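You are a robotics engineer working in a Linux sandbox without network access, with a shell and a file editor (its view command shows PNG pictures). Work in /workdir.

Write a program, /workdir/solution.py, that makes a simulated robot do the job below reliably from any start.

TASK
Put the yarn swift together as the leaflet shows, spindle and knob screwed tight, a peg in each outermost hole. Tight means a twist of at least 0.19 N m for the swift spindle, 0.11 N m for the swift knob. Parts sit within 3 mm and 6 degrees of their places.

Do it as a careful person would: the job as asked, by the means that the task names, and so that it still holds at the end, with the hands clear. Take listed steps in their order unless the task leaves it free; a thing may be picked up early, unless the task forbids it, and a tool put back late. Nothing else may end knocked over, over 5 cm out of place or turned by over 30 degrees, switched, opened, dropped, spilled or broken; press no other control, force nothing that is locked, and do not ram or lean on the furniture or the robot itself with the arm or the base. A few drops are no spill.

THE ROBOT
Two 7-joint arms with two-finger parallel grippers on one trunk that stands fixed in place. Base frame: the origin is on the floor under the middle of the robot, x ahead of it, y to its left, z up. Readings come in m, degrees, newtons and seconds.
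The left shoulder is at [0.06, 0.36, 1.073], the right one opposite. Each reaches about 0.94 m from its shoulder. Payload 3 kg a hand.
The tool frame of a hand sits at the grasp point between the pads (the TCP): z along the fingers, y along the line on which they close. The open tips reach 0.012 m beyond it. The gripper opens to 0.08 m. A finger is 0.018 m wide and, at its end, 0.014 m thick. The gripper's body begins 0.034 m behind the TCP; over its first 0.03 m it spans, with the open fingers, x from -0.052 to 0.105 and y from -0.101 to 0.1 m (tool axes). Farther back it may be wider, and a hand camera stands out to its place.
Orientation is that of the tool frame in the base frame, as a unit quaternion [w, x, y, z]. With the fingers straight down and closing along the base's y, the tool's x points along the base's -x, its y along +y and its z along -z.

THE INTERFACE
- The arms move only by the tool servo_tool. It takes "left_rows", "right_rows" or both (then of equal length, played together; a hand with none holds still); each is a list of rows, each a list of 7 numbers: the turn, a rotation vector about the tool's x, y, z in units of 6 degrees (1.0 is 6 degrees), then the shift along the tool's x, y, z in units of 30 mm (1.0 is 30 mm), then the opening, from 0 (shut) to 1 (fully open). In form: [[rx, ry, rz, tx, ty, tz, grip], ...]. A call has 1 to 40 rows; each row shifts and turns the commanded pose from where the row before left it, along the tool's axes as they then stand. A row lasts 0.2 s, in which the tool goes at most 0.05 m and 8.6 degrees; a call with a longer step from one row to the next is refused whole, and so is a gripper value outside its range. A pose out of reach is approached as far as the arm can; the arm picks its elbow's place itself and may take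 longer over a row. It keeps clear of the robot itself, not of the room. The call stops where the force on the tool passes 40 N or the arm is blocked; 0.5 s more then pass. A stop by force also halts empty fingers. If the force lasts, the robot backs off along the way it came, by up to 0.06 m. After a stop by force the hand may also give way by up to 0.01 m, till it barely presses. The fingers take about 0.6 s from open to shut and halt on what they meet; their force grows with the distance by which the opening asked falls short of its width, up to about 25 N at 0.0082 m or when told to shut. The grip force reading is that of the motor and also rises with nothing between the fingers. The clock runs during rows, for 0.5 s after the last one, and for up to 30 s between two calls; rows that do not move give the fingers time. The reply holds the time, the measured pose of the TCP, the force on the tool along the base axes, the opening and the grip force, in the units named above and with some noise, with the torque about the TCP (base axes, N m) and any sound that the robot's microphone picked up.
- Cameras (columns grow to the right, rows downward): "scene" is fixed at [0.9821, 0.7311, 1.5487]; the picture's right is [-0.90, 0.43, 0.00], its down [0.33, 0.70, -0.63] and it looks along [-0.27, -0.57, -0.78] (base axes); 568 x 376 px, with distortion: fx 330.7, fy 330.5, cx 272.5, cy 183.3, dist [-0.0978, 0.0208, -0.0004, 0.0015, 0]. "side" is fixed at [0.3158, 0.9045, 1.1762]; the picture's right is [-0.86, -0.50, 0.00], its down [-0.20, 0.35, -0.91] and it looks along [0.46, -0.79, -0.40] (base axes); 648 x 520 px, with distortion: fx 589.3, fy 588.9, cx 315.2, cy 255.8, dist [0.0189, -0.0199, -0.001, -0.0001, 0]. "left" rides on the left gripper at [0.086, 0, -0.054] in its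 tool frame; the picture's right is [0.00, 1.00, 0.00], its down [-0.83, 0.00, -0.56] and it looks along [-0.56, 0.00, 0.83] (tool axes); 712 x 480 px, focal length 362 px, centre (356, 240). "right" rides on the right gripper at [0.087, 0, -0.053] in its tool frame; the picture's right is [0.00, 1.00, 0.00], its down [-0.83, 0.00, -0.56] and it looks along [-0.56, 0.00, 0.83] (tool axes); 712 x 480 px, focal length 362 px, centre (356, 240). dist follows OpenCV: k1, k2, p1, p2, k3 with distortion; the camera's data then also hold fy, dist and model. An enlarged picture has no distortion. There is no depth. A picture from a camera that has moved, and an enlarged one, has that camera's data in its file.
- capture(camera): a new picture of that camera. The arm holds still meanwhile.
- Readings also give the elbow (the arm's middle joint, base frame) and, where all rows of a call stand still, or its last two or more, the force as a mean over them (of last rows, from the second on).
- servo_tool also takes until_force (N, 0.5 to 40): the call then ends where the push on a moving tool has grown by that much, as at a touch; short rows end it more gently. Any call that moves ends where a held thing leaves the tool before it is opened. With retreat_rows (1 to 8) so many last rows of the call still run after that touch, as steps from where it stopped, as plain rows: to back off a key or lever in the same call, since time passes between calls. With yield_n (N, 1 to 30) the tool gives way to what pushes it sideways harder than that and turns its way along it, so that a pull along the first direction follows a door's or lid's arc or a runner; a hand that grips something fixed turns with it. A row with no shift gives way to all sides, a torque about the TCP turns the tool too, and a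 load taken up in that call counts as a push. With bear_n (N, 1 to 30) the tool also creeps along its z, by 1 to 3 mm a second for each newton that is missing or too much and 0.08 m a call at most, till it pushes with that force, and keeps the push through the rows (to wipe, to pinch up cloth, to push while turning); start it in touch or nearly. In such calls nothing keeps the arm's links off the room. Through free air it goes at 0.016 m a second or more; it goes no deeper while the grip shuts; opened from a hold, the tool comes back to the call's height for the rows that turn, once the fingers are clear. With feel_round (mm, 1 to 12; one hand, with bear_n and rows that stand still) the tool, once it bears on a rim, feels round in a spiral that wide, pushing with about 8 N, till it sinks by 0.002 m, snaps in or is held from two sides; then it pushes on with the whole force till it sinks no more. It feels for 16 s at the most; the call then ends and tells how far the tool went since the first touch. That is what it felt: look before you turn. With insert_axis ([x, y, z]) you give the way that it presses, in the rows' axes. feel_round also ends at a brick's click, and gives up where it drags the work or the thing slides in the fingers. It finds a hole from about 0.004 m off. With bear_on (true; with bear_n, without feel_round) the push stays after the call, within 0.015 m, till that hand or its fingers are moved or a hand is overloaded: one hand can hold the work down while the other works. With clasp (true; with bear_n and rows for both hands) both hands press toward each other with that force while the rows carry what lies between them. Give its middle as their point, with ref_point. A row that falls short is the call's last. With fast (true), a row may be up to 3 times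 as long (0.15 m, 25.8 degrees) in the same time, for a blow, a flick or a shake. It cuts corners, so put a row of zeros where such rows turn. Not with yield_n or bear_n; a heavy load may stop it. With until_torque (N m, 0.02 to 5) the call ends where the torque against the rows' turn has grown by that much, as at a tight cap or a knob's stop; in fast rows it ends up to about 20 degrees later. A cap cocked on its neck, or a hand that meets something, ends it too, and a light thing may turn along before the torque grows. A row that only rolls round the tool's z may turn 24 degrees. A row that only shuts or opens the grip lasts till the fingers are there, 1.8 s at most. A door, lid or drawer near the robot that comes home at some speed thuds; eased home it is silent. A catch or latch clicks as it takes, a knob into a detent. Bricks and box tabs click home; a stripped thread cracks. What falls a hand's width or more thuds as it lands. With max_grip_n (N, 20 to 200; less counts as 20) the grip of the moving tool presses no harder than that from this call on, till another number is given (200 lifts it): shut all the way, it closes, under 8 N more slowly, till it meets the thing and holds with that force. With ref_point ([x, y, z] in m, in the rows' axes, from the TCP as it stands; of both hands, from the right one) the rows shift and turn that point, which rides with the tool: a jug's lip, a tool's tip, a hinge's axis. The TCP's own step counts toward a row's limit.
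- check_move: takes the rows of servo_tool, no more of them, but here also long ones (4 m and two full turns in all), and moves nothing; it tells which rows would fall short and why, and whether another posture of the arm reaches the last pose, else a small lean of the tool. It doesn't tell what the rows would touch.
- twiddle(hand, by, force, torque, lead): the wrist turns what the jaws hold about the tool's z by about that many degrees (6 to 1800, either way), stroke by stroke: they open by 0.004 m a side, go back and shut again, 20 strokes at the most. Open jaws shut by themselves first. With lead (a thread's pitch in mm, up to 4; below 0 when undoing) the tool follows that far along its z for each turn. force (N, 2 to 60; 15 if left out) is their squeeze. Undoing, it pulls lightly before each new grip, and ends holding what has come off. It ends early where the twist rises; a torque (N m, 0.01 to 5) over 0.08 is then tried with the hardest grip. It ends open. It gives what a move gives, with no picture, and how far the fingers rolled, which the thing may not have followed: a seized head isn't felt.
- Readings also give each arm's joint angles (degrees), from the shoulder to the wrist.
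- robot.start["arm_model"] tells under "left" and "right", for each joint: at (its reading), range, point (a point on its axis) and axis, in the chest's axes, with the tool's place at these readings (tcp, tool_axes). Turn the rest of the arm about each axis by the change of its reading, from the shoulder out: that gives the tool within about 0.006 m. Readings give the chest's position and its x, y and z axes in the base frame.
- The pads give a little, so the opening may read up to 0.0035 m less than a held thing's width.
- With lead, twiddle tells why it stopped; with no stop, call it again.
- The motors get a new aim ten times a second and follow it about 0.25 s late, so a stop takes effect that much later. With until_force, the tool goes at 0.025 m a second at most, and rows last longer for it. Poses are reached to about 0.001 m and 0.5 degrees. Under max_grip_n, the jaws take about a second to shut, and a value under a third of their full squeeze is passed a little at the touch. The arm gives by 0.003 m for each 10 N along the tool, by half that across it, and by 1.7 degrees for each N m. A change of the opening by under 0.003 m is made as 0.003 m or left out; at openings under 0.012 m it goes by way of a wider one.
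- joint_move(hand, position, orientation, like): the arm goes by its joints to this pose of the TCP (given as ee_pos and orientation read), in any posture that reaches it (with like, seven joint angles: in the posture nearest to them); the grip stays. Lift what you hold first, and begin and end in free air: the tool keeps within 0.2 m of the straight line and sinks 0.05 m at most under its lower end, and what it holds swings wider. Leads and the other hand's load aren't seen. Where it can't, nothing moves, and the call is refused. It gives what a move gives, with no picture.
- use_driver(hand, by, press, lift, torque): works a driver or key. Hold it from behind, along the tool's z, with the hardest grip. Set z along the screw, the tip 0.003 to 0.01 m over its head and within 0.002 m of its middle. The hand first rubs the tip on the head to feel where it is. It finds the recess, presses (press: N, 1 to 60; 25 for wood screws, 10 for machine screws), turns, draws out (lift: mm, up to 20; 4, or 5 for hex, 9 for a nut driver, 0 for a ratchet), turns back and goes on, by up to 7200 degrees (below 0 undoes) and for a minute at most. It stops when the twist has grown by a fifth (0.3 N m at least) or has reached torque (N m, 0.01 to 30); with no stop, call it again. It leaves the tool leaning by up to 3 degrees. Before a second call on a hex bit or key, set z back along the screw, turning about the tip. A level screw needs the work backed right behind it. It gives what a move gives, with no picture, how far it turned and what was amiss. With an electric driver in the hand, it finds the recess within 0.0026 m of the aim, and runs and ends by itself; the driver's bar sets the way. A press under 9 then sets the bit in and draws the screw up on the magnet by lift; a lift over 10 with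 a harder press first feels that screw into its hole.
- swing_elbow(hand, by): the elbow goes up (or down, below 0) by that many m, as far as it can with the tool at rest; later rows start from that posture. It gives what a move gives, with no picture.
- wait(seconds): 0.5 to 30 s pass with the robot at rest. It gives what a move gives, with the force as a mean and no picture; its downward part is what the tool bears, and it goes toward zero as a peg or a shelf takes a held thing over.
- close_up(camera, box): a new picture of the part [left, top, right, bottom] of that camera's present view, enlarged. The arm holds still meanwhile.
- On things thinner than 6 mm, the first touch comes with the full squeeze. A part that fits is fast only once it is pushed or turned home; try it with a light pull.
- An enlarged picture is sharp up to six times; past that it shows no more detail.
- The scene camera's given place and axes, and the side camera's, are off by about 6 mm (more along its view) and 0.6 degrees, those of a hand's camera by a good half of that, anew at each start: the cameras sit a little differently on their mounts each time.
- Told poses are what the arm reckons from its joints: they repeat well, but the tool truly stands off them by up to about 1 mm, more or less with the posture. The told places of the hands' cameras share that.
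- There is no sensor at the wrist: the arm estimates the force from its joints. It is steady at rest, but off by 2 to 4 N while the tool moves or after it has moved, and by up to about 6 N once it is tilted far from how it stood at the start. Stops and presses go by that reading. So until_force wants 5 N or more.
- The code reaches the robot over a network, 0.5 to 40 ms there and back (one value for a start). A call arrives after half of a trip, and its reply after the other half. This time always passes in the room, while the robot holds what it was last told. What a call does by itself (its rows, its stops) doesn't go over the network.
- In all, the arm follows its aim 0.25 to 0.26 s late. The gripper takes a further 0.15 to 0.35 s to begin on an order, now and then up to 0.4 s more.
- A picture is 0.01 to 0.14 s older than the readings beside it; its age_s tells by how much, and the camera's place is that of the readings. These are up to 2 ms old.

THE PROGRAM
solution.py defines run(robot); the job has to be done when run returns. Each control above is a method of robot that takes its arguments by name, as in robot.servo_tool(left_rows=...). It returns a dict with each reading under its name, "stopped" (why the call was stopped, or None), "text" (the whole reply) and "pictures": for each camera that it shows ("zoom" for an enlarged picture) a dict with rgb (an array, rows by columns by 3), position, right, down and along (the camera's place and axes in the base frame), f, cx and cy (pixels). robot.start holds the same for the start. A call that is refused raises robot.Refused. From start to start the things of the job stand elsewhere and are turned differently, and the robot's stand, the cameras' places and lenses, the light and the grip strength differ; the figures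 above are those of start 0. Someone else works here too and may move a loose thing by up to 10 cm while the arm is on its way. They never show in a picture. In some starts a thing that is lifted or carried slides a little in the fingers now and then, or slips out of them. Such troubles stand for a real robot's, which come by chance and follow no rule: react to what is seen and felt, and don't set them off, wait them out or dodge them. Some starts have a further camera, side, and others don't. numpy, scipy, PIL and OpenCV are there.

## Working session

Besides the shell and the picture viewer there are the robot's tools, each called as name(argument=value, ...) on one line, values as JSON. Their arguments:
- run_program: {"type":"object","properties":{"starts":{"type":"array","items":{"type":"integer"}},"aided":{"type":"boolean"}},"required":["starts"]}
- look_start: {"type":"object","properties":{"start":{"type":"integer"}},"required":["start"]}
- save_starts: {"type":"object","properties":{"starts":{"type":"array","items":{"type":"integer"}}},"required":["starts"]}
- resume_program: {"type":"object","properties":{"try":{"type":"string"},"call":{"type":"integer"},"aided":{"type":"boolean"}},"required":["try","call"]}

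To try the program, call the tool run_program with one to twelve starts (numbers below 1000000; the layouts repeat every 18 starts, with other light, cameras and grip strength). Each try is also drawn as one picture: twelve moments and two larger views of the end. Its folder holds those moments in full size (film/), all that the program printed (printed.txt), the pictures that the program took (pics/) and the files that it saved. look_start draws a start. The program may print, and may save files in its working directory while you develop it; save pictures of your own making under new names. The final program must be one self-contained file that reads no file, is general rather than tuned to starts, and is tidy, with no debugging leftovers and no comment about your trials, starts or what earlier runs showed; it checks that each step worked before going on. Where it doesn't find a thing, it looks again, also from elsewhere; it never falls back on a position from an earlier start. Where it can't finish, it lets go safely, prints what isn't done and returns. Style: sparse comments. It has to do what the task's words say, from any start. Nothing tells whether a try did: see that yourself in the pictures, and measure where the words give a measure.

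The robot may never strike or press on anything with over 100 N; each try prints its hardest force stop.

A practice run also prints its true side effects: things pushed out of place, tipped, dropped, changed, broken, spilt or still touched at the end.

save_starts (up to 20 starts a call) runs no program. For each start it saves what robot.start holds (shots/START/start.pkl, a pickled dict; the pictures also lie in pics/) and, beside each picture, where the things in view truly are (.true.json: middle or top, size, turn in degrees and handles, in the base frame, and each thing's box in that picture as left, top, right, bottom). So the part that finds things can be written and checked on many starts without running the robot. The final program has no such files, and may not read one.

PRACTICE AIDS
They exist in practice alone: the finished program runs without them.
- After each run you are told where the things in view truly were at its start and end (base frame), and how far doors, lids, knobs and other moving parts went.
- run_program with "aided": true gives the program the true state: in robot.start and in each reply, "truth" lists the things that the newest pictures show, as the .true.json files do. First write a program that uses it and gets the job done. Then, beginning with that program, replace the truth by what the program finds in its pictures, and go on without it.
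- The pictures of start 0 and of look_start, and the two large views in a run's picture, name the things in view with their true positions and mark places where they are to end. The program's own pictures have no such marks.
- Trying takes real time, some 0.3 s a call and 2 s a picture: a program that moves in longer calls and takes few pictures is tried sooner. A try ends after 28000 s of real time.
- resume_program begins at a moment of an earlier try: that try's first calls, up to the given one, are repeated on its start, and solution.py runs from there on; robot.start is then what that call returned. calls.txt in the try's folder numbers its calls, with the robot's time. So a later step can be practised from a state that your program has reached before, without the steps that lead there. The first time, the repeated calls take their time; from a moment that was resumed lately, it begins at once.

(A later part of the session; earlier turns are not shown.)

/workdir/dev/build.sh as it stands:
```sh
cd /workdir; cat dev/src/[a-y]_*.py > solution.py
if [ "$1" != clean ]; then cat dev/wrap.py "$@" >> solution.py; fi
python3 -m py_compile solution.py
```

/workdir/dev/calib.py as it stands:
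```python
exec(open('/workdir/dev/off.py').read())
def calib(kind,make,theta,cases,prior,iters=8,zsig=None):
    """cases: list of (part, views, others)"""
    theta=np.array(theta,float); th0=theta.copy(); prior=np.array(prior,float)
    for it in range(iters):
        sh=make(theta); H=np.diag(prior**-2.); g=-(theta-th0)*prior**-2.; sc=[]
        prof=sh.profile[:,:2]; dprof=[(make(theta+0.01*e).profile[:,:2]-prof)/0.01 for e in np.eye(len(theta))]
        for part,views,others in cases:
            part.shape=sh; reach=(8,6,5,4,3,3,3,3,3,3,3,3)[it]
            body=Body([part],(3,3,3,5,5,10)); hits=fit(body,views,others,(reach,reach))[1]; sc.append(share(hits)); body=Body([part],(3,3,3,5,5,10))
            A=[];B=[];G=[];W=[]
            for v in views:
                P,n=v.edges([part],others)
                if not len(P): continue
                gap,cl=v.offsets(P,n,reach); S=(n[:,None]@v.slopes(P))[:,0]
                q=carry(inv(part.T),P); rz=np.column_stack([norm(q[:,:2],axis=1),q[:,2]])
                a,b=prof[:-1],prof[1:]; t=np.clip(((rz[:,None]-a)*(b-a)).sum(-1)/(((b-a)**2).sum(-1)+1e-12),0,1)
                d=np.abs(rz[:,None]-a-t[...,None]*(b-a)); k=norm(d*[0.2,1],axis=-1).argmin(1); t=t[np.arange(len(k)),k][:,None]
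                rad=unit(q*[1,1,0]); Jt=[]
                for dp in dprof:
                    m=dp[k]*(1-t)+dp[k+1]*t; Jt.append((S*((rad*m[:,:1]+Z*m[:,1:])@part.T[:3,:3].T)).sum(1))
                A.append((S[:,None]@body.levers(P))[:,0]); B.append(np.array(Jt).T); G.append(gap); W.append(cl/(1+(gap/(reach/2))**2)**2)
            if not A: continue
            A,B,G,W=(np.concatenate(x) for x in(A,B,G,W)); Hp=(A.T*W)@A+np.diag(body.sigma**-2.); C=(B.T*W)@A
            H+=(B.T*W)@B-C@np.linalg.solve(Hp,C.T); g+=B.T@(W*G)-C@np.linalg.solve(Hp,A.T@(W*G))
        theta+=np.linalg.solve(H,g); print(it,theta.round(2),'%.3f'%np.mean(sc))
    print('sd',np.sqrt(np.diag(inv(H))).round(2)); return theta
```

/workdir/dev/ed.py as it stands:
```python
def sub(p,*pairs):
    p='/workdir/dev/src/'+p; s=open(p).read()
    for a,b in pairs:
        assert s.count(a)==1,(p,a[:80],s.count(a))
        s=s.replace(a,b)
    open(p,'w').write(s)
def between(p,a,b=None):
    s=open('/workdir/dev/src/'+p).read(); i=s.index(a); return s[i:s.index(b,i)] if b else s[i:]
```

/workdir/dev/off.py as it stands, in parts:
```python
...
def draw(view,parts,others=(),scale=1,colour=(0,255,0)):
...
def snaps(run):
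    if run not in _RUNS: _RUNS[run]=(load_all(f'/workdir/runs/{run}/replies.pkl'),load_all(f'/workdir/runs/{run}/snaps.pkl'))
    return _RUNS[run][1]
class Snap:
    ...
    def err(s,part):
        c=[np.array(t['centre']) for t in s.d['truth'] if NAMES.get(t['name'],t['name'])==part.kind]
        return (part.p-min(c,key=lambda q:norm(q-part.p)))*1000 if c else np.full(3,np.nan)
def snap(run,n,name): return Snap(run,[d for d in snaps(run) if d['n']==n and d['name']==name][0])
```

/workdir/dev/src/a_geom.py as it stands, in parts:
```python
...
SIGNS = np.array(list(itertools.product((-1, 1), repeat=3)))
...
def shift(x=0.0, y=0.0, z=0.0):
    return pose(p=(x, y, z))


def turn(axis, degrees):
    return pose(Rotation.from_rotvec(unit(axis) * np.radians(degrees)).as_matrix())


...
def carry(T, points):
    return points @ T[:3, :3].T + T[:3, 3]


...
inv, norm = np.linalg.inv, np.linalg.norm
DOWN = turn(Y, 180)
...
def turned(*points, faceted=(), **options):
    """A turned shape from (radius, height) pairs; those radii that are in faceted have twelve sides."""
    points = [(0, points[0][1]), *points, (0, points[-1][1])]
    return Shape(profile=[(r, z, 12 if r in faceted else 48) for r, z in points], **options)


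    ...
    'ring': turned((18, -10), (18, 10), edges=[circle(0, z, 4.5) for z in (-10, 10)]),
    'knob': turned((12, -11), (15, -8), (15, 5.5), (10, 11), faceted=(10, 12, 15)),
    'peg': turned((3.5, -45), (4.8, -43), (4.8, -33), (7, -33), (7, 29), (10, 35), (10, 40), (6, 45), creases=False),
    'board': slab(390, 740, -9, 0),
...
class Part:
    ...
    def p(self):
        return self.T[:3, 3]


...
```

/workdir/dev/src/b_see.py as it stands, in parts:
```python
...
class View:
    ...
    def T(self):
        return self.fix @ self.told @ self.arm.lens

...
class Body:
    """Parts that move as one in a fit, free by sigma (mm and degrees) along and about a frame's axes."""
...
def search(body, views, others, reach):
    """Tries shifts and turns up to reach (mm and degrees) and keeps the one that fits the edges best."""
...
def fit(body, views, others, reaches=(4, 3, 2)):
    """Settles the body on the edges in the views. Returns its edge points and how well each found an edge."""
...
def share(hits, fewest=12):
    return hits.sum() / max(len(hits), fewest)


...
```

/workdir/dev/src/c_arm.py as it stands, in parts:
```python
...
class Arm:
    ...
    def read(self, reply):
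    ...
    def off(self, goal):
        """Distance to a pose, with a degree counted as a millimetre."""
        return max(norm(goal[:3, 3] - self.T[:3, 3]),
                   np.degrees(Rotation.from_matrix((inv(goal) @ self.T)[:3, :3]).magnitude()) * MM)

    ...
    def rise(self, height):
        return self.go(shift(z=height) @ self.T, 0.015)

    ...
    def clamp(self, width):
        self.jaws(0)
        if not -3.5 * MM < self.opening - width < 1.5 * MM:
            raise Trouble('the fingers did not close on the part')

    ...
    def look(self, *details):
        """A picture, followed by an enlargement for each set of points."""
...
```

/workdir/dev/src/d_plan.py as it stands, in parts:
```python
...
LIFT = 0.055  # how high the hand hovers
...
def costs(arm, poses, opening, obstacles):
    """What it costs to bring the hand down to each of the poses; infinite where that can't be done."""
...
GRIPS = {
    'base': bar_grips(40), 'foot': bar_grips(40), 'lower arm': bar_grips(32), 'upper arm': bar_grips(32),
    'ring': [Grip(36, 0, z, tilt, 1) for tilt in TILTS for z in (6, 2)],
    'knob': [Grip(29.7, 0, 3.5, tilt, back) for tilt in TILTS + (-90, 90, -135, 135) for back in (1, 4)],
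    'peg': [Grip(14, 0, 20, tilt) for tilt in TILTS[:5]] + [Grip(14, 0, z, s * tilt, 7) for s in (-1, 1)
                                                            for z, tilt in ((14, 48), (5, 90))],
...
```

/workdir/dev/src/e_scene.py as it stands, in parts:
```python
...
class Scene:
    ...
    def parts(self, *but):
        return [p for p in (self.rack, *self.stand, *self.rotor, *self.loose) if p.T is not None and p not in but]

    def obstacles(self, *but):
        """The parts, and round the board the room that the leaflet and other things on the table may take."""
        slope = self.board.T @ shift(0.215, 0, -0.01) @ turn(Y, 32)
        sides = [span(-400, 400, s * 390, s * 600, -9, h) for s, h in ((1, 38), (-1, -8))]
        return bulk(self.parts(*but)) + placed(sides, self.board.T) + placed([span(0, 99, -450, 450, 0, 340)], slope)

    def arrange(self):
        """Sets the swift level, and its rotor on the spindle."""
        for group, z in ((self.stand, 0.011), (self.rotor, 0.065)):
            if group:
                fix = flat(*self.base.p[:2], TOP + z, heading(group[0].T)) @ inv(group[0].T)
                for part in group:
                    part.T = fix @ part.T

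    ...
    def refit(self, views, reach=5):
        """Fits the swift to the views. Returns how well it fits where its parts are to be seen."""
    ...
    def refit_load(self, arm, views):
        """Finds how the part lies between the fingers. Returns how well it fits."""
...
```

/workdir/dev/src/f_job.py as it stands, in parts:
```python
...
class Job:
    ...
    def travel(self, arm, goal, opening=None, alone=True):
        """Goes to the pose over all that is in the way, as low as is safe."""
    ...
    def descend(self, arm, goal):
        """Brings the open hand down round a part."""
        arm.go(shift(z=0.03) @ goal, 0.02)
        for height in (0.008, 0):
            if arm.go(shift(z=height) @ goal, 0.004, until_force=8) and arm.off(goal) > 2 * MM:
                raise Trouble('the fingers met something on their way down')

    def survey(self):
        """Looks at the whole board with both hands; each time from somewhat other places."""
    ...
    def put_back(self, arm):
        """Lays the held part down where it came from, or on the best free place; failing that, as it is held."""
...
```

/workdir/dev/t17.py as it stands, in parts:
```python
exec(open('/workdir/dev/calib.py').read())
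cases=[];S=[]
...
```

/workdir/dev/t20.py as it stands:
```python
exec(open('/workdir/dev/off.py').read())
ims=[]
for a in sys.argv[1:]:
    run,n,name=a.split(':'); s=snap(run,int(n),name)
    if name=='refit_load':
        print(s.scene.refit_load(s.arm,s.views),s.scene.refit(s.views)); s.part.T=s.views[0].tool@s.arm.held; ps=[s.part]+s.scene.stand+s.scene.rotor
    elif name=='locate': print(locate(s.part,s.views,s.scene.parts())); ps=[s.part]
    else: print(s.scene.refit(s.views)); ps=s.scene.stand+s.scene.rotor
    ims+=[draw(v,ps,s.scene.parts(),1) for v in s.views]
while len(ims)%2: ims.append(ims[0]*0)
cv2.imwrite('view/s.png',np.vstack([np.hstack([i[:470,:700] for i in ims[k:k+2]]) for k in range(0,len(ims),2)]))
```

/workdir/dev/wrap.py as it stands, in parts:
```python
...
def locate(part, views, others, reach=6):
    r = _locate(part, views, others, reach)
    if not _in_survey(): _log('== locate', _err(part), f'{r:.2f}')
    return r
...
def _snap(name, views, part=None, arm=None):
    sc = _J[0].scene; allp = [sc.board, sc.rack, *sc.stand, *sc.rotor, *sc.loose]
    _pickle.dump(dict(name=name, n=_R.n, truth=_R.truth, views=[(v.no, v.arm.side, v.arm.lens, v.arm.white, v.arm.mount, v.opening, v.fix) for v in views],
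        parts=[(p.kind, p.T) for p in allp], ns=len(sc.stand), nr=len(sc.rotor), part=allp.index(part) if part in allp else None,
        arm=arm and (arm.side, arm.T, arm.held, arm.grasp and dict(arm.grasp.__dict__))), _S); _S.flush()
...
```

View /workdir/view/s.png

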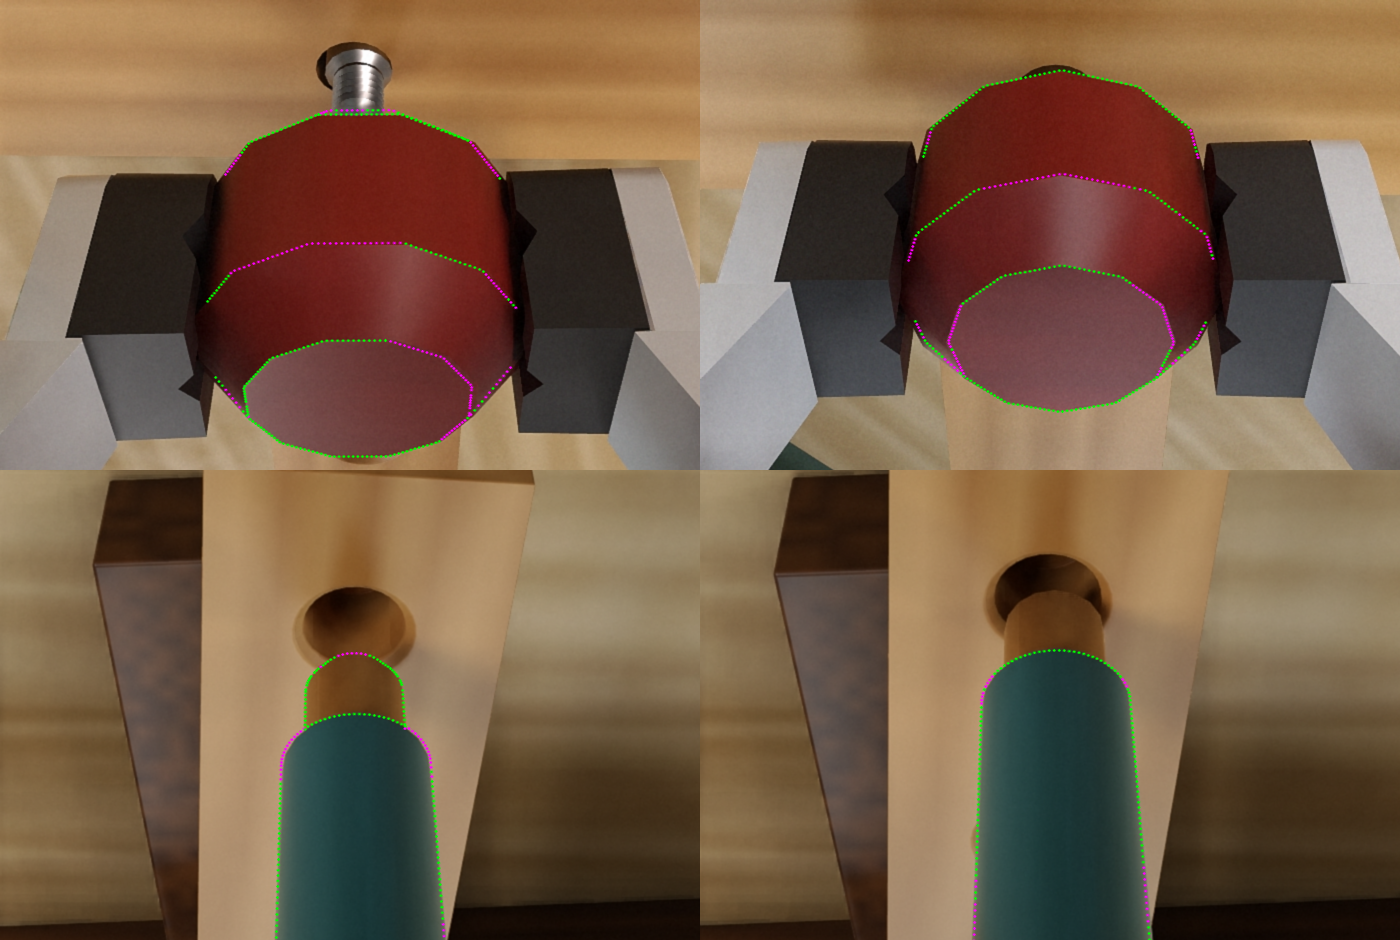

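```bash
cd /workdir; cat > dev/exp4.py <<'E'
def _run(robot):
    J = Job(robot); sc = J.scene; J.survey(); L, R = J.arms
    def shot(arm, part, zooms=()):
        views = arm.look(carry(part.T, part.shape.corners), *[carry(part.T, SIGNS * 0.008 + z * Z) for z in zooms]); _snap('shot', views, part); return views
    knob = [p for p in sc.loose if p.kind == 'knob'][0]
    for arm, roll, tilt, back in ((R, 0, 0, 0.02), (R, 0, -22, 0.02), (R, 60, -22, 0.02), (R, 150, 25, 0.02), (L, 0, -22, 0.02), (L, -70, -20, 0.02), (L, 40, 0, 0.02)):
        goal = shift(*knob.p + (0, 0, 0.025)) @ turn(Z, roll) @ turn(Y, tilt) @ DOWN
        try:
            if np.isfinite(costs(arm, goal[None], 0.06, sc.obstacles())[0]):
                J.travel(arm, goal, 0.06); shot(arm, knob)
        except Trouble as e: print(e)
    peg = min([p for p in sc.loose if p.kind == 'peg'], key=lambda p: p.p[0])
    grip = GRIPS['peg'][0]; pick = shift(*peg.p) @ grip.T
    J.travel(R, shift(z=LIFT) @ pick, grip.open); locate(peg, shot(R, peg), sc.parts()); peg.lay = peg.T; pick = shift(*peg.p) @ grip.T
    J.descend(R, pick); shot(R, peg, (-0.03,)); R.clamp(grip.width); R.load, R.held, R.grasp = peg, inv(grip.T), grip; shot(R, peg, (-0.03,)); R.rise(LIFT); shot(R, peg, (-0.038,))
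    J.travel(R, shift(0.66, 0.05, 0.9) @ turn(X, 45) @ turn(Z, 90) @ DOWN); shot(R, peg, (-0.038,))
    for dx, dy, roll in ((0.0, 0.13, -90), (-0.03, 0.14, -75)):
        goal = shift(*peg.p + (dx, dy, 0.0)) @ turn(Z, roll) @ turn(Y, -10) @ DOWN
        try:
            J.travel(L, goal, 0.08, alone=False); shot(L, peg, (-0.038, 0.035))
        except Trouble as e: print(e)
    J.put_back(R)
E
sh dev/build.sh dev/exp4.py; python3 - <<'E'
exec(open('/workdir/dev/off.py').read())
s=snap('025_start7',550,'refit_load'); a=s.views[1].rgb; b=s.views[0].rgb
cv2.imwrite('view/s.png',np.hstack([cv2.resize(a[90:330,240:480,::-1],None,fx=3,fy=3,interpolation=cv2.INTER_CUBIC)*1.4,cv2.resize(b[200:480,236:476,::-1],(617,720),interpolation=cv2.INTER_CUBIC)*1.4]))
E
```

```text
[ WARN:0@0.460] global loadsave.cpp:1063 imwrite_ Unsupported depth image for selected encoder is fallbacked to CV_8U.
```

View /workdir/view/s.png

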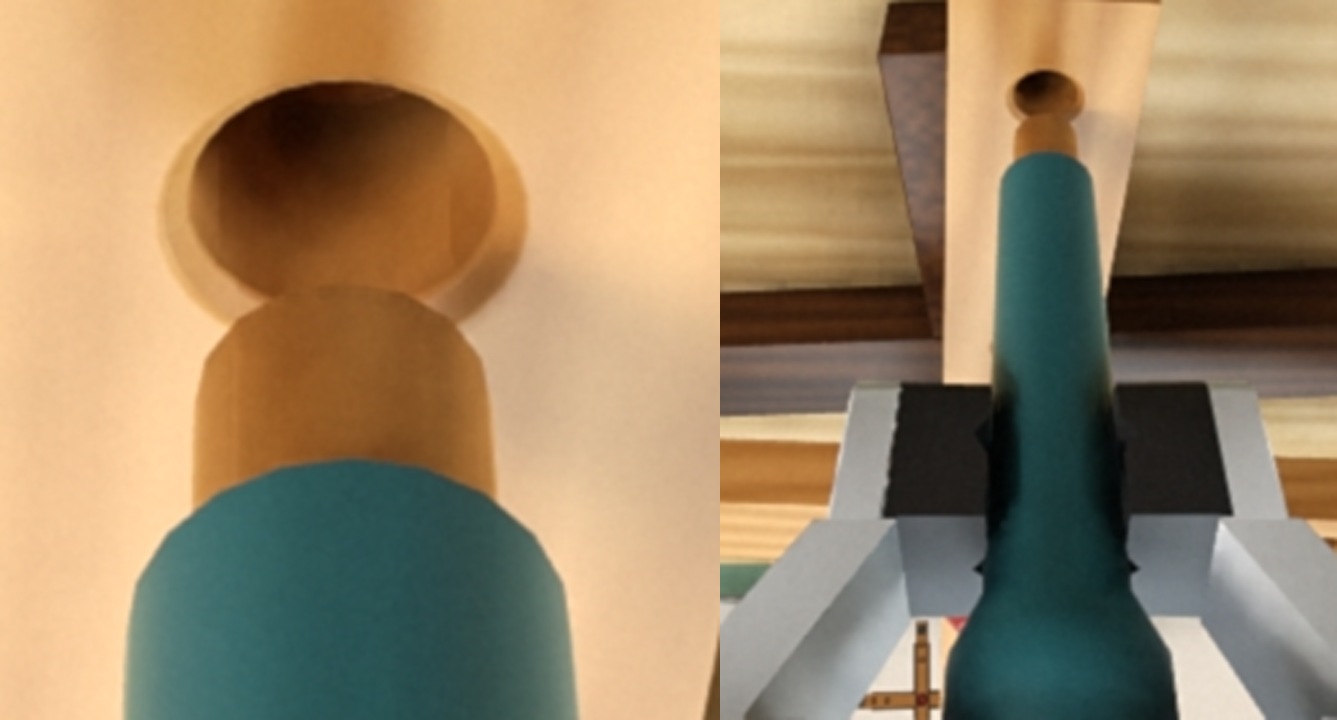

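run_program(starts=[2], aided=true)

```text
start 2: the program ran to its end; ended at 105 s after 83 calls; force stops 0; side effects: none; picture: runs/026_start2/film.png
truly, at the start (base frame, m): cross foot middle [0.755, -0.077, 0.74], turned 0.0 degrees; spacer ring middle [0.652, 0.151, 0.739], turned -95.0 degrees; lower arm middle [0.755, 0.418, 0.738], turned 0.0 degrees; upper arm middle [0.755, 0.493, 0.738], turned 0.0 degrees; yarn peg middle [0.695, -0.162, 0.774], turned -90.0 degrees; yarn peg middle [0.755, -0.162, 0.774], turned -90.0 degrees; yarn peg middle [0.815, -0.162, 0.774], turned -90.0 degrees; yarn peg middle [0.875, -0.162, 0.774], turned -90.0 degrees; swift spindle middle [0.711, -0.019, 0.74], turned -177.0 degrees; swift knob middle [0.591, -0.07, 0.74], turned -34.0 degrees; swift base middle [0.755, 0.168, 0.74], turned -90.0 degrees; swift board middle [0.755, 0.168, 0.73], turned -90.0 degrees
truly, at the end (base frame, m): cross foot middle [0.755, -0.077, 0.74], turned 0.0 degrees; spacer ring middle [0.652, 0.151, 0.739], turned -95.0 degrees; lower arm middle [0.755, 0.418, 0.738], turned 0.0 degrees; upper arm middle [0.755, 0.493, 0.738], turned 0.0 degrees; yarn peg middle [0.683, -0.159, 0.777], turned 76.0 degrees; yarn peg middle [0.755, -0.162, 0.774], turned -90.0 degrees; yarn peg middle [0.815, -0.162, 0.774], turned -90.0 degrees; yarn peg middle [0.875, -0.162, 0.774], turned -90.0 degrees; swift spindle middle [0.711, -0.019, 0.74], turned -177.0 degrees; swift knob middle [0.594, 0.01, 0.74], turned -35.0 degrees; swift board middle [0.755, 0.168, 0.73], turned -90.0 degrees; swift base middle [0.755, 0.168, 0.74], turned -90.0 degrees
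calls 83 pics 35 sim 104.9 real 298 cpu 16
```

```bash
cd /workdir; python3 - <<'E'
exec(open('/workdir/dev/off.py').read())
ims=[]
for d in snaps('026_start2'):
    if d['name']=='shot':
        s=Snap('026_start2',d); print(s.n,s.part.kind,s.views[0].arm.side,len(s.views),s.err(s.part))
        ims+=[cv2.resize(np.clip(v.rgb[...,::-1],0,255).astype(np.uint8),(356,240)) for v in s.views[1:]]
while len(ims)%4: ims.append(ims[0]*0)
cv2.imwrite('view/s.png',np.vstack([np.hstack(ims[k:k+4]) for k in range(0,len(ims),4)]))
E
```

```text
22 knob right 2 [ -2.569 -80.507   0.316]
26 knob right 2 [ -2.569 -80.507   0.316]
30 knob right 2 [ -2.569 -80.507   0.316]
36 knob left 2 [ -2.569 -80.507   0.316]
41 peg right 2 [-0.078 -0.58   0.776]
48 peg right 3 [ 0.612 -0.15   0.645]
53 peg right 3 [ 0.96 -0.04  0.7 ]
58 peg right 3 [ 0.46 -0.34  0.2 ]
63 peg right 3 [-0.606  0.917  0.333]
69 peg left 4 [0.394 0.917 0.333]
75 peg left 4 [0.394 0.917 0.333]
```

View /workdir/view/s.png

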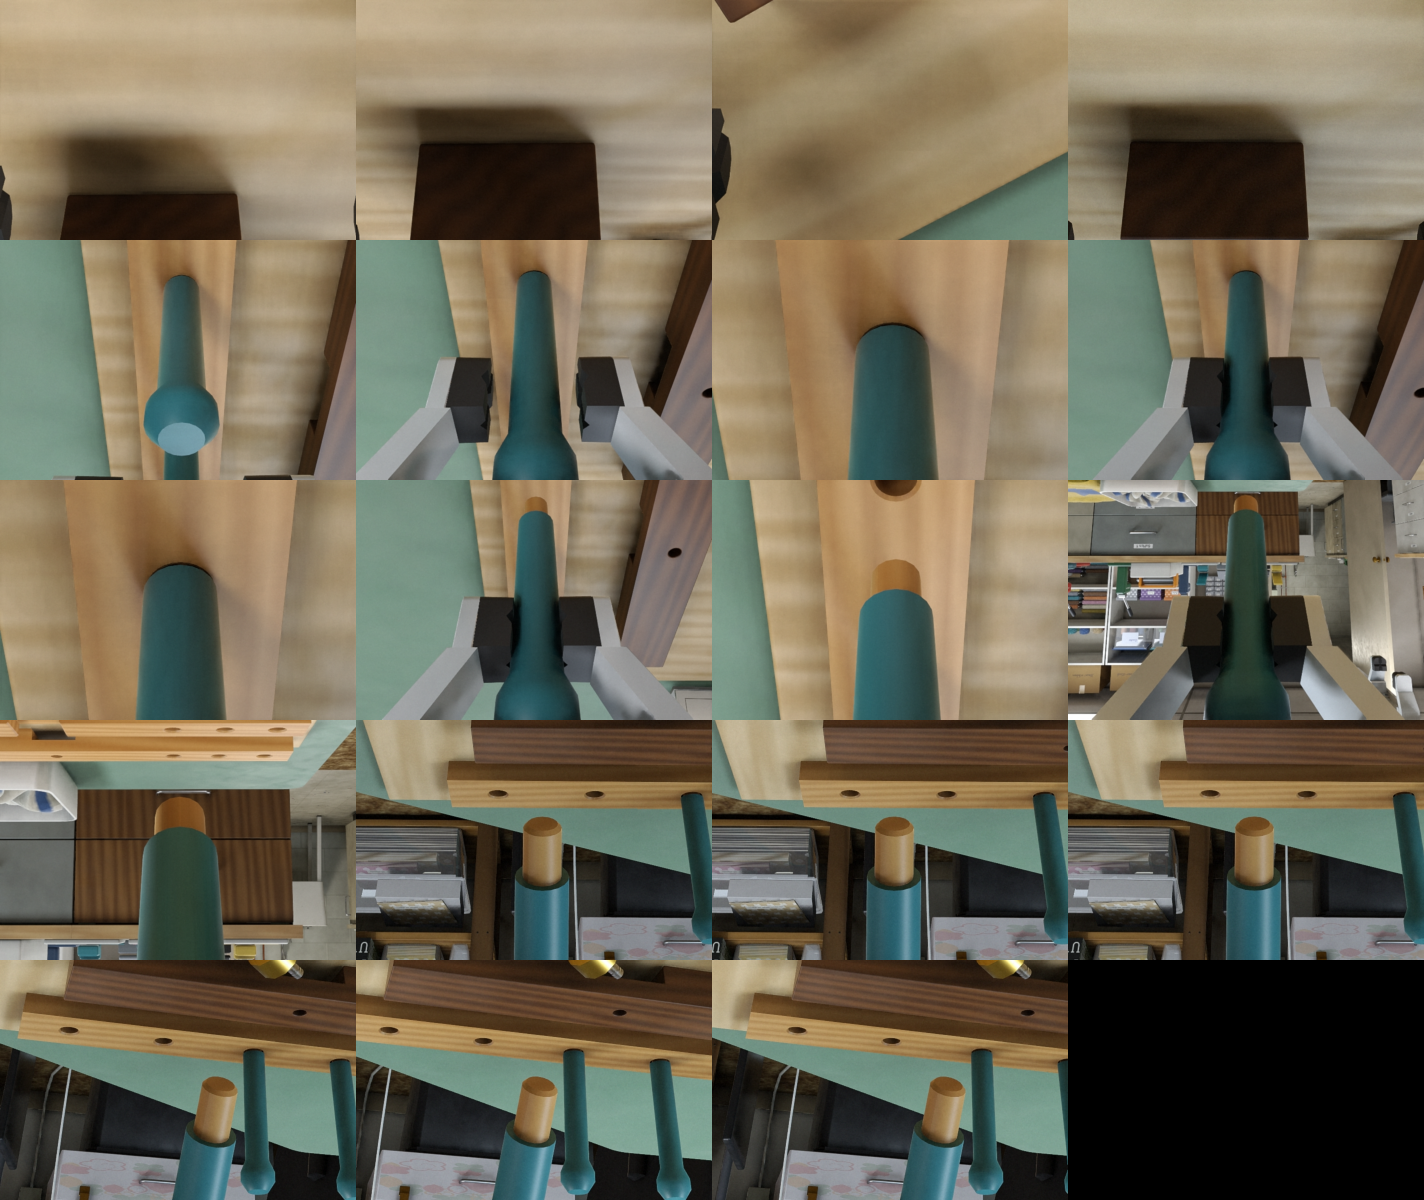

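```bash
cd /workdir; python3 - <<'E'
s=open('dev/calib.py').read()
s=s.replace("for part,views,others in cases:","for ci,(part,views,others) in enumerate(cases):")
s=s.replace("body=Body([part],(3,3,3,5,5,10)); hits=fit(body,views,others,(reach,reach))[1]; sc.append(share(hits)); body=Body([part],(3,3,3,5,5,10))",
 "body=bodies[ci] if bodies else Body([part],(3,3,3,5,5,10)); hits=fit(body,views,others,(reach,reach))[1]; sc.append(share(hits))")
s=s.replace("def calib(kind,make,theta,cases,prior,iters=8,zsig=None):","def calib(kind,make,theta,cases,prior,iters=8,bodies=None):")
s=s.replace("A.T@(W*G))","A.T@(W*G)-body.xi*body.sigma**-2.)")
open('dev/calib.py','w').write(s)
E
cat > dev/t25.py <<'E'
exec(open('/workdir/dev/calib.py').read())
cases=[];S=[];B=[]
for n in (41,48,53,58,63,69,75):
    s=snap('026_start2',n,'shot'); cases.append((s.part,s.views,s.scene.parts())); S.append(s); B.append(Body([s.part],(0.15,0.15,0.15,.1,.1,.01) if n<60 else (.5,.5,.5,.2,.2,.01),s.part.T))
def make(t):
    r0,c0,r1,z1,r2,r2b,z2,r3,z3,z4,r4=t
    return turned((r0,-45),(r1,-45+c0),(r1,z1),(r2,z1),(r2b,z2),(r3,z3),(r3,z4),(r4,45),creases=False)
th=calib('peg',make,[3.8,1.3,5,-30,7,7,29,10,35,40,6],cases,[1,.5,1,4,1,1,3,1,3,3,1],10,B)
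for s,b in zip(S,B): print(s.n,s.err(s.part).round(1),(b.xi[:3]*1000).round(1),np.degrees(b.xi[3:]).round(1))
ims=[draw(s.views[k],[s.part],s.scene.parts())[:470,:700] for s,k in ((S[0],1),(S[3],1),(S[3],2),(S[5],1))]
cv2.imwrite('view/s.png',np.vstack([np.hstack(ims[:2]),np.hstack(ims[2:])]))
E
python3 dev/t25.py; grep -h -A8 '"yarn peg"' shots/0/pics/000_scene.true.json | head -30 | tr -d ' \n' | cut -c1-500
```

```text
0 [  4.23   1.18   4.99 -30.61   7.     6.97  29.05   9.91  35.24  40.28   6.28] 0.819
1 [  4.22   1.19   4.98 -30.99   6.99   6.96  29.18   9.9   35.57  40.47   6.44] 0.879
2 [  4.24   1.09   4.99 -31.39   7.     6.98  29.17   9.91  35.36  40.35   6.32] 0.916
3 [  4.26   0.96   5.   -31.67   7.     6.99  29.08   9.92  35.21  40.24   6.22] 0.936
4 [  4.1    0.98   5.01 -31.68   7.     6.99  29.12   9.92  35.2   40.24   6.22] 0.955
5 [  4.05   1.     5.01 -31.67   7.     6.99  29.14   9.92  35.2   40.24   6.23] 0.955
6 [  4.05   1.01   5.02 -31.67   7.     6.99  29.15   9.92  35.19  40.23   6.23] 0.956
7 [  4.05   1.01   5.01 -31.67   7.     6.99  29.15   9.92  35.19  40.23   6.23] 0.955
8 [  4.05   1.01   5.01 -31.67   7.     6.99  29.15   9.92  35.19  40.23   6.23] 0.956
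9 [  4.05   1.01   5.01 -31.67   7.     6.99  29.15   9.92  35.19  40.23   6.23] 0.955
sd [0.08 0.05 0.01 0.05 0.01 0.01 0.11 0.02 0.11 0.11 0.09]
41 [ 0.  -0.1  0.8] [0.1 0.5 0. ] [-0.2  0.  -0. ]
48 [0.5 0.  0.4] [-0.2  0.2 -0.2] [ 0.  0. -0.]
53 [ 0.6 -0.   0.4] [-0.3  0.  -0.3] [-0.   0.1 -0. ]
58 [ 0.  -0.  -0.1] [-0.5  0.3 -0.3] [ 0.   0.1 -0. ]
63 [-0.8 -0.7 -0.6] [-1.8  0.2  0.5] [0.1 0.3 0. ]
69 [1.  1.6 0.9] [ 0.9 -0.6 -0. ] [-0.  -0.1  0. ]
75 [0.6 0.7 0.6] [ 0.1 -0.2  0.4] [-0.1 -0.  -0. ]
{"time_s":0.0,"things":[{"name":"crossfoot","centre":[0.755,-0.077,0.74],"size":[0.26,0.04,0.022],"yaw":0.0,"tilt":0,"foot_top_z":[0.729,0.751],"box":[199,131,272,164]},{"name":"spacerring","centre":[0.578,0.221,0.739],"size":[0.036,0.036,0.02],"yaw":174.0,"tilt":0,"foot_top_z":[0.729,0.749],"box":[317,185,328,198]},{"name":"lowerarm","centre":[0.755,0.418,0.738],"size":[0.36,0.032,0.018],"yaw":0.0,"tilt":0,"foot_top_z":[0.729,0.747],"box":[237,235,363,301]},{"name":"upperarm","centre":[0.755,0.
```

View /workdir/view/s.png

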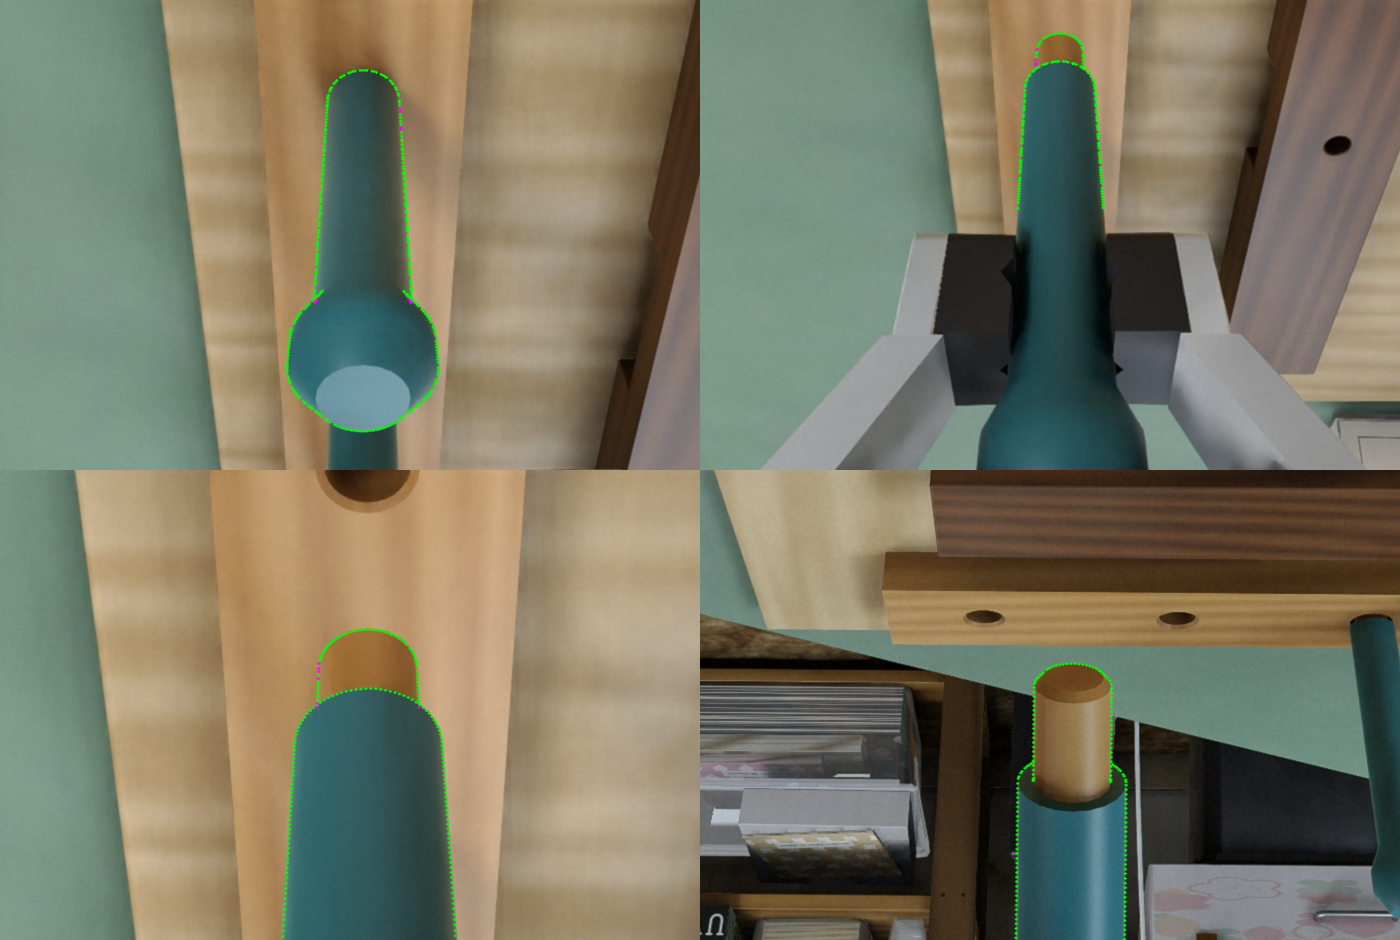

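```bash
cd /workdir; cat > dev/t26.py <<'E'
exec(open('/workdir/dev/calib.py').read())
cases=[];S=[];B=[]
for run,lo in (('025_start7',320),('025_start11',396)):
  for d in snaps(run):
    if d['name']=='refit' and lo<d['n']<535 and len(d['views'])==2:
        s=Snap(run,d)
        if s.scene.loose[0].kind!='knob' or s.scene.refit(s.views)<0.7: continue
        p=s.part=s.scene.loose[0]; tz=[t['centre'][2] for t in d['truth'] if t['name']=='swift knob'][0]
        s.scene.arrange(); zb=s.scene.base.p[2]; s.scene.refit(s.views)
        p.T=s.scene.base.T@shift(z=tz-0.74); search(Body([p],(9,)*6,p.T),s.views,s.scene.parts(),(0,0,0,0,0,15))
        cases.append((p,s.views,s.scene.parts())); S.append(s); B.append(Body([p],(.1,.1,.1,.1,.1,5),p.T))
for run,ns in (('025_start7',(306,311,317)),('025_start11',(382,387))):
    for n in ns:
        s=snap(run,n,'refit_load'); s.scene.refit_load(s.arm,s.views); s.part.T=s.views[0].tool@s.arm.held; cases.append((s.part,s.views,s.scene.parts())); S.append(s); B.append(Body([s.part],(3,3,3,.3,.3,5),s.part.T))
def make(t):
    r0,z0,r1,z1,r1b,z2,r2,z3=t
    return turned((r0,z0),(r1,z1),(r1b,z2),(r2,z3),faceted=(r0,r1,r1b,r2))
th=calib('knob',make,[12,-11,15,-8,15,5.5,10,11],cases,[2,1,1,2,1,2,2,1],10,B)
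for s,b in zip(S,B): print(s.n,s.name,s.err(s.part).round(1),(b.xi[:3]*1000).round(1),np.degrees(b.xi[3:]).round(1),(inv(s.views[0].tool)@s.part.T@s.arm.grasp.T)[:3,3]*1000 if s.name=='refit_load' else s.err(s.scene.base).round(1))
ims=[draw(s.views[1],[s.part],s.scene.parts())[:470,:700] for s in (S[0],S[5],S[-1],S[-4])]
cv2.imwrite('view/s.png',np.vstack([np.hstack(ims[:2]),np.hstack(ims[2:])]))
E
python3 dev/t26.py; grep -h -o "yarn peg middle \[[^]]*0.83[0-9]\]" runs/*/*.txt | sort | uniq -c | head; grep -h "0.83[3-7]" runs/02[0-3]*/printed.txt | grep -i peg | head -5 | cut -c1-200
```

```text
0 [ 10.84 -11.6   14.96  -7.45  15.03   5.95  10.03  11.1 ] 0.511
1 [  9.21 -12.8   15.    -7.03  15.03   6.05  10.03  11.09] 0.780
2 [  8.12 -13.67  15.01  -6.97  15.03   6.06  10.02  11.09] 0.888
3 [  7.45 -14.21  15.02  -6.97  15.03   6.06  10.02  11.09] 0.900
4 [  6.88 -14.67  15.02  -6.97  15.03   6.06  10.02  11.09] 0.902
5 [  6.39 -15.05  15.02  -6.97  15.03   6.06  10.02  11.09] 0.901
6 [  5.77 -15.55  15.02  -6.97  15.03   6.06  10.02  11.09] 0.903
7 [  5.62 -15.63  15.02  -6.96  15.03   6.06  10.02  11.09] 0.905
8 [  5.72 -15.49  15.02  -6.97  15.03   6.06  10.02  11.09] 0.905
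9 [  6.04 -15.16  15.02  -6.97  15.03   6.06  10.02  11.09] 0.907
sd [0.34 0.31 0.01 0.03 0.   0.03 0.   0.02]
325 refit [-0.1 -0.3 -0.2] [ 0.2 -0.  -0. ] [ 0.   0.  10.1] [-0.  -0.3 -0.2]
350 refit [ 0.1 -0.  -0.5] [-0.2 -0.7 -0.1] [  0.2  -0.  -14.2] [-0.   0.4 -0.4]
362 refit [-0.  -0.4 -0.1] [ 0.2 -0.1  0.1] [ 0.1  0.1 -3. ] [-0.  -0.3 -0.2]
374 refit [-0.1  0.2  0.3] [ 0.1 -0.4  0.4] [ 0.1  0.1 -5.1] [-0.3  0.6 -0.2]
384 refit [-0.3  0.2 -0.5] [-0.1 -0.2 -0.2] [ 0.1 -0.  -5.7] [-0.3  0.4 -0.3]
395 refit [-0.6 -0.1 -0.2] [-0.1 -0.4  0. ] [ 0.1  0.  -9.5] [-0.6  0.3 -0.2]
406 refit [0.  0.3 0.2] [-0.  -0.2  0.3] [ 0.1  0.  -3.4] [ 0.   0.5 -0.1]
416 refit [-1.  -0.6 -0.6] [-0.1 -0.3 -0.3] [  0.1   0.  -12.5] [-0.9 -0.3 -0.3]
426 refit [ 0.  -0.2 -0.5] [-0.1 -0.1 -0.2] [ 0.1  0.  -3.3] [ 0.1  0.  -0.3]
436 refit [-0.4 -0.4 -0.2] [-0.1 -0.4  0.2] [ 0.1  0.1 -8.4] [-0.5 -0.1 -0.4]
469 refit [-0.2  0.  -0. ] [-0.   0.4  0.1] [-0.1  0.  -7.5] [ 0.   0.1 -0.2]
506 refit [-0.2 -0.2 -0.4] [-0.  -0.3 -0.2] [ 0.1 -0.  -2.6] [-0.1 -0.  -0.1]
520 refit [-0.2 -0.4 -0.1] [ 0.  -0.1 -0. ] [ 0.1  0.  -1.3] [-0.1 -0.3 -0.1]
530 refit [ 0.1 -0.3 -0.3] [ 0.1 -0.  -0.1] [ 0.  -0.  -0.3] [ 0.1 -0.2 -0.1]
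401 refit [0.3 1.7 0.6] [0.  0.1 0.2] [ 0.   0.  -1.8] [0.2 1.8 0.4]
425 refit [0.2 1.7 0.4] [0.  0.5 0.3] [-0.1 -0.   6.7] [0.2 1.6 0.1]
439 refit [-0.3  1.5  0. ] [-0.1  0.2 -0.4] [-0.  -0.  11.5] [-0.3  1.7  0.4]
451 refit [-0.2  2.1  0.2] [-0.1 -0.6 -0.1] [  0.1  -0.  -13.7] [-0.7  2.4  0.3]
461 refit [0.  1.6 0.4] [0.  0.2 0.2] [-0.   0.  11.3] [0.  1.7 0.3]
471 refit [ 0.4  1.8 -0.2] [-0.2 -0.6 -0.5] [ 0.1 -0.  -3.8] [0.  2.3 0.3]
481 refit [-0.   1.4  0.1] [-0.2  0.1 -0.2] [ -0.   -0.  -11.9] [-0.   1.7  0.4]
491 refit [0.1 2.3 0.4] [-0.3  0.2  0.1] [-0.  -0.  10.3] [0.2 2.5 0.3]
503 refit [0.5 1.6 0.6] [-0.   0.1  0.3] [-0.   0.  11.9] [0.5 1.8 0.3]
306 refit_load [-0.5 -0.  -0.3] [-2.2  0.1  0.9] [-0.4  0.6 -0.3] [ 0.633 -0.098 -0.526]
311 refit_load [ 0.2 -0.9  0.2] [-2.2  0.2  0.9] [-0.4  0.6 -0.4] [ 0.678 -0.1   -0.549]
317 refit_load [-0.5 -0.5 -0.3] [-2.2  0.2  0.9] [-0.3  0.6 -0.5] [ 0.705 -0.101 -0.559]
382 refit_load [0.3 1.5 0.3] [-1.8 -0.5  1. ] [-0.5  0.5 -0.7] [ 0.488 -0.05   0.547]
387 refit_load [0.8 1.8 0.3] [-1.9 -0.6  1.1] [-0.6  0.7 -0.3] [ 0.513 -0.048  0.525]
```

View /workdir/view/s.png

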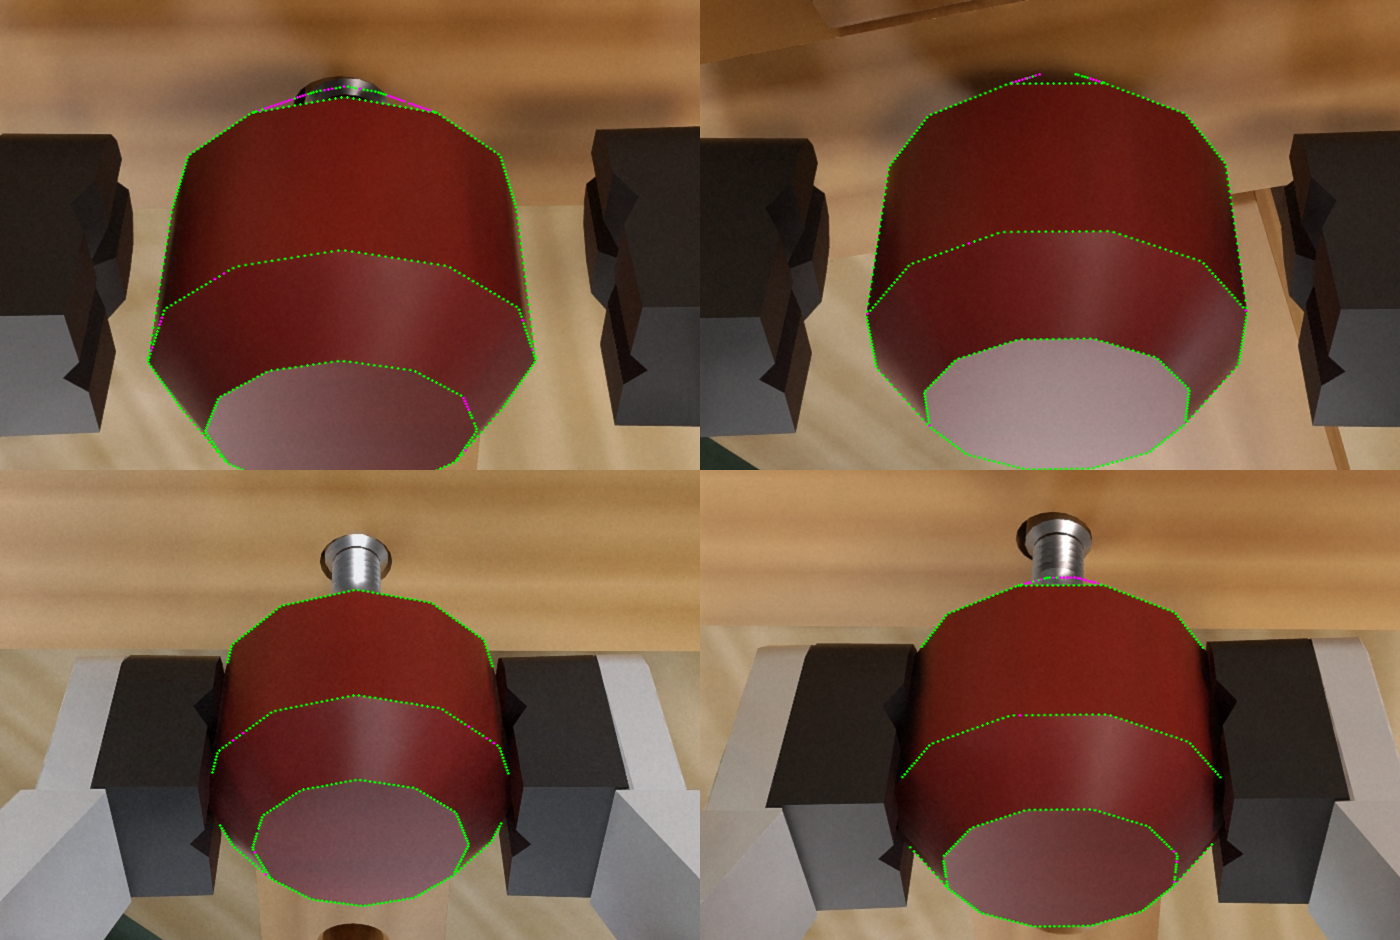

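```bash
cd /workdir; python3 - <<'E'
exec(open('dev/ed.py').read())
sub('a_geom.py',("turned((12, -11), (15, -8), (15, 5.5), (10, 11), faceted=(10, 12, 15))","turned((10, -11), (15, -7), (15, 6), (10, 11), faceted=(10, 15))"),
("turned((3.5, -45), (4.8, -43), (4.8, -33), (7, -33), (7, 29), (10, 35), (10, 40), (6, 45), creases=False)","turned((4, -45), (5, -44), (5, -31.7), (7, -31.7), (7, 29.1), (9.92, 35.2), (9.92, 40.2), (6.2, 45), creases=False)"))
E
python3 dev/t20.py 025_start11:329:refit_load 025_start11:359:refit_load
```

```text
0.78045774 0.9635738929679533
0.8699066 0.5865909117100127
```

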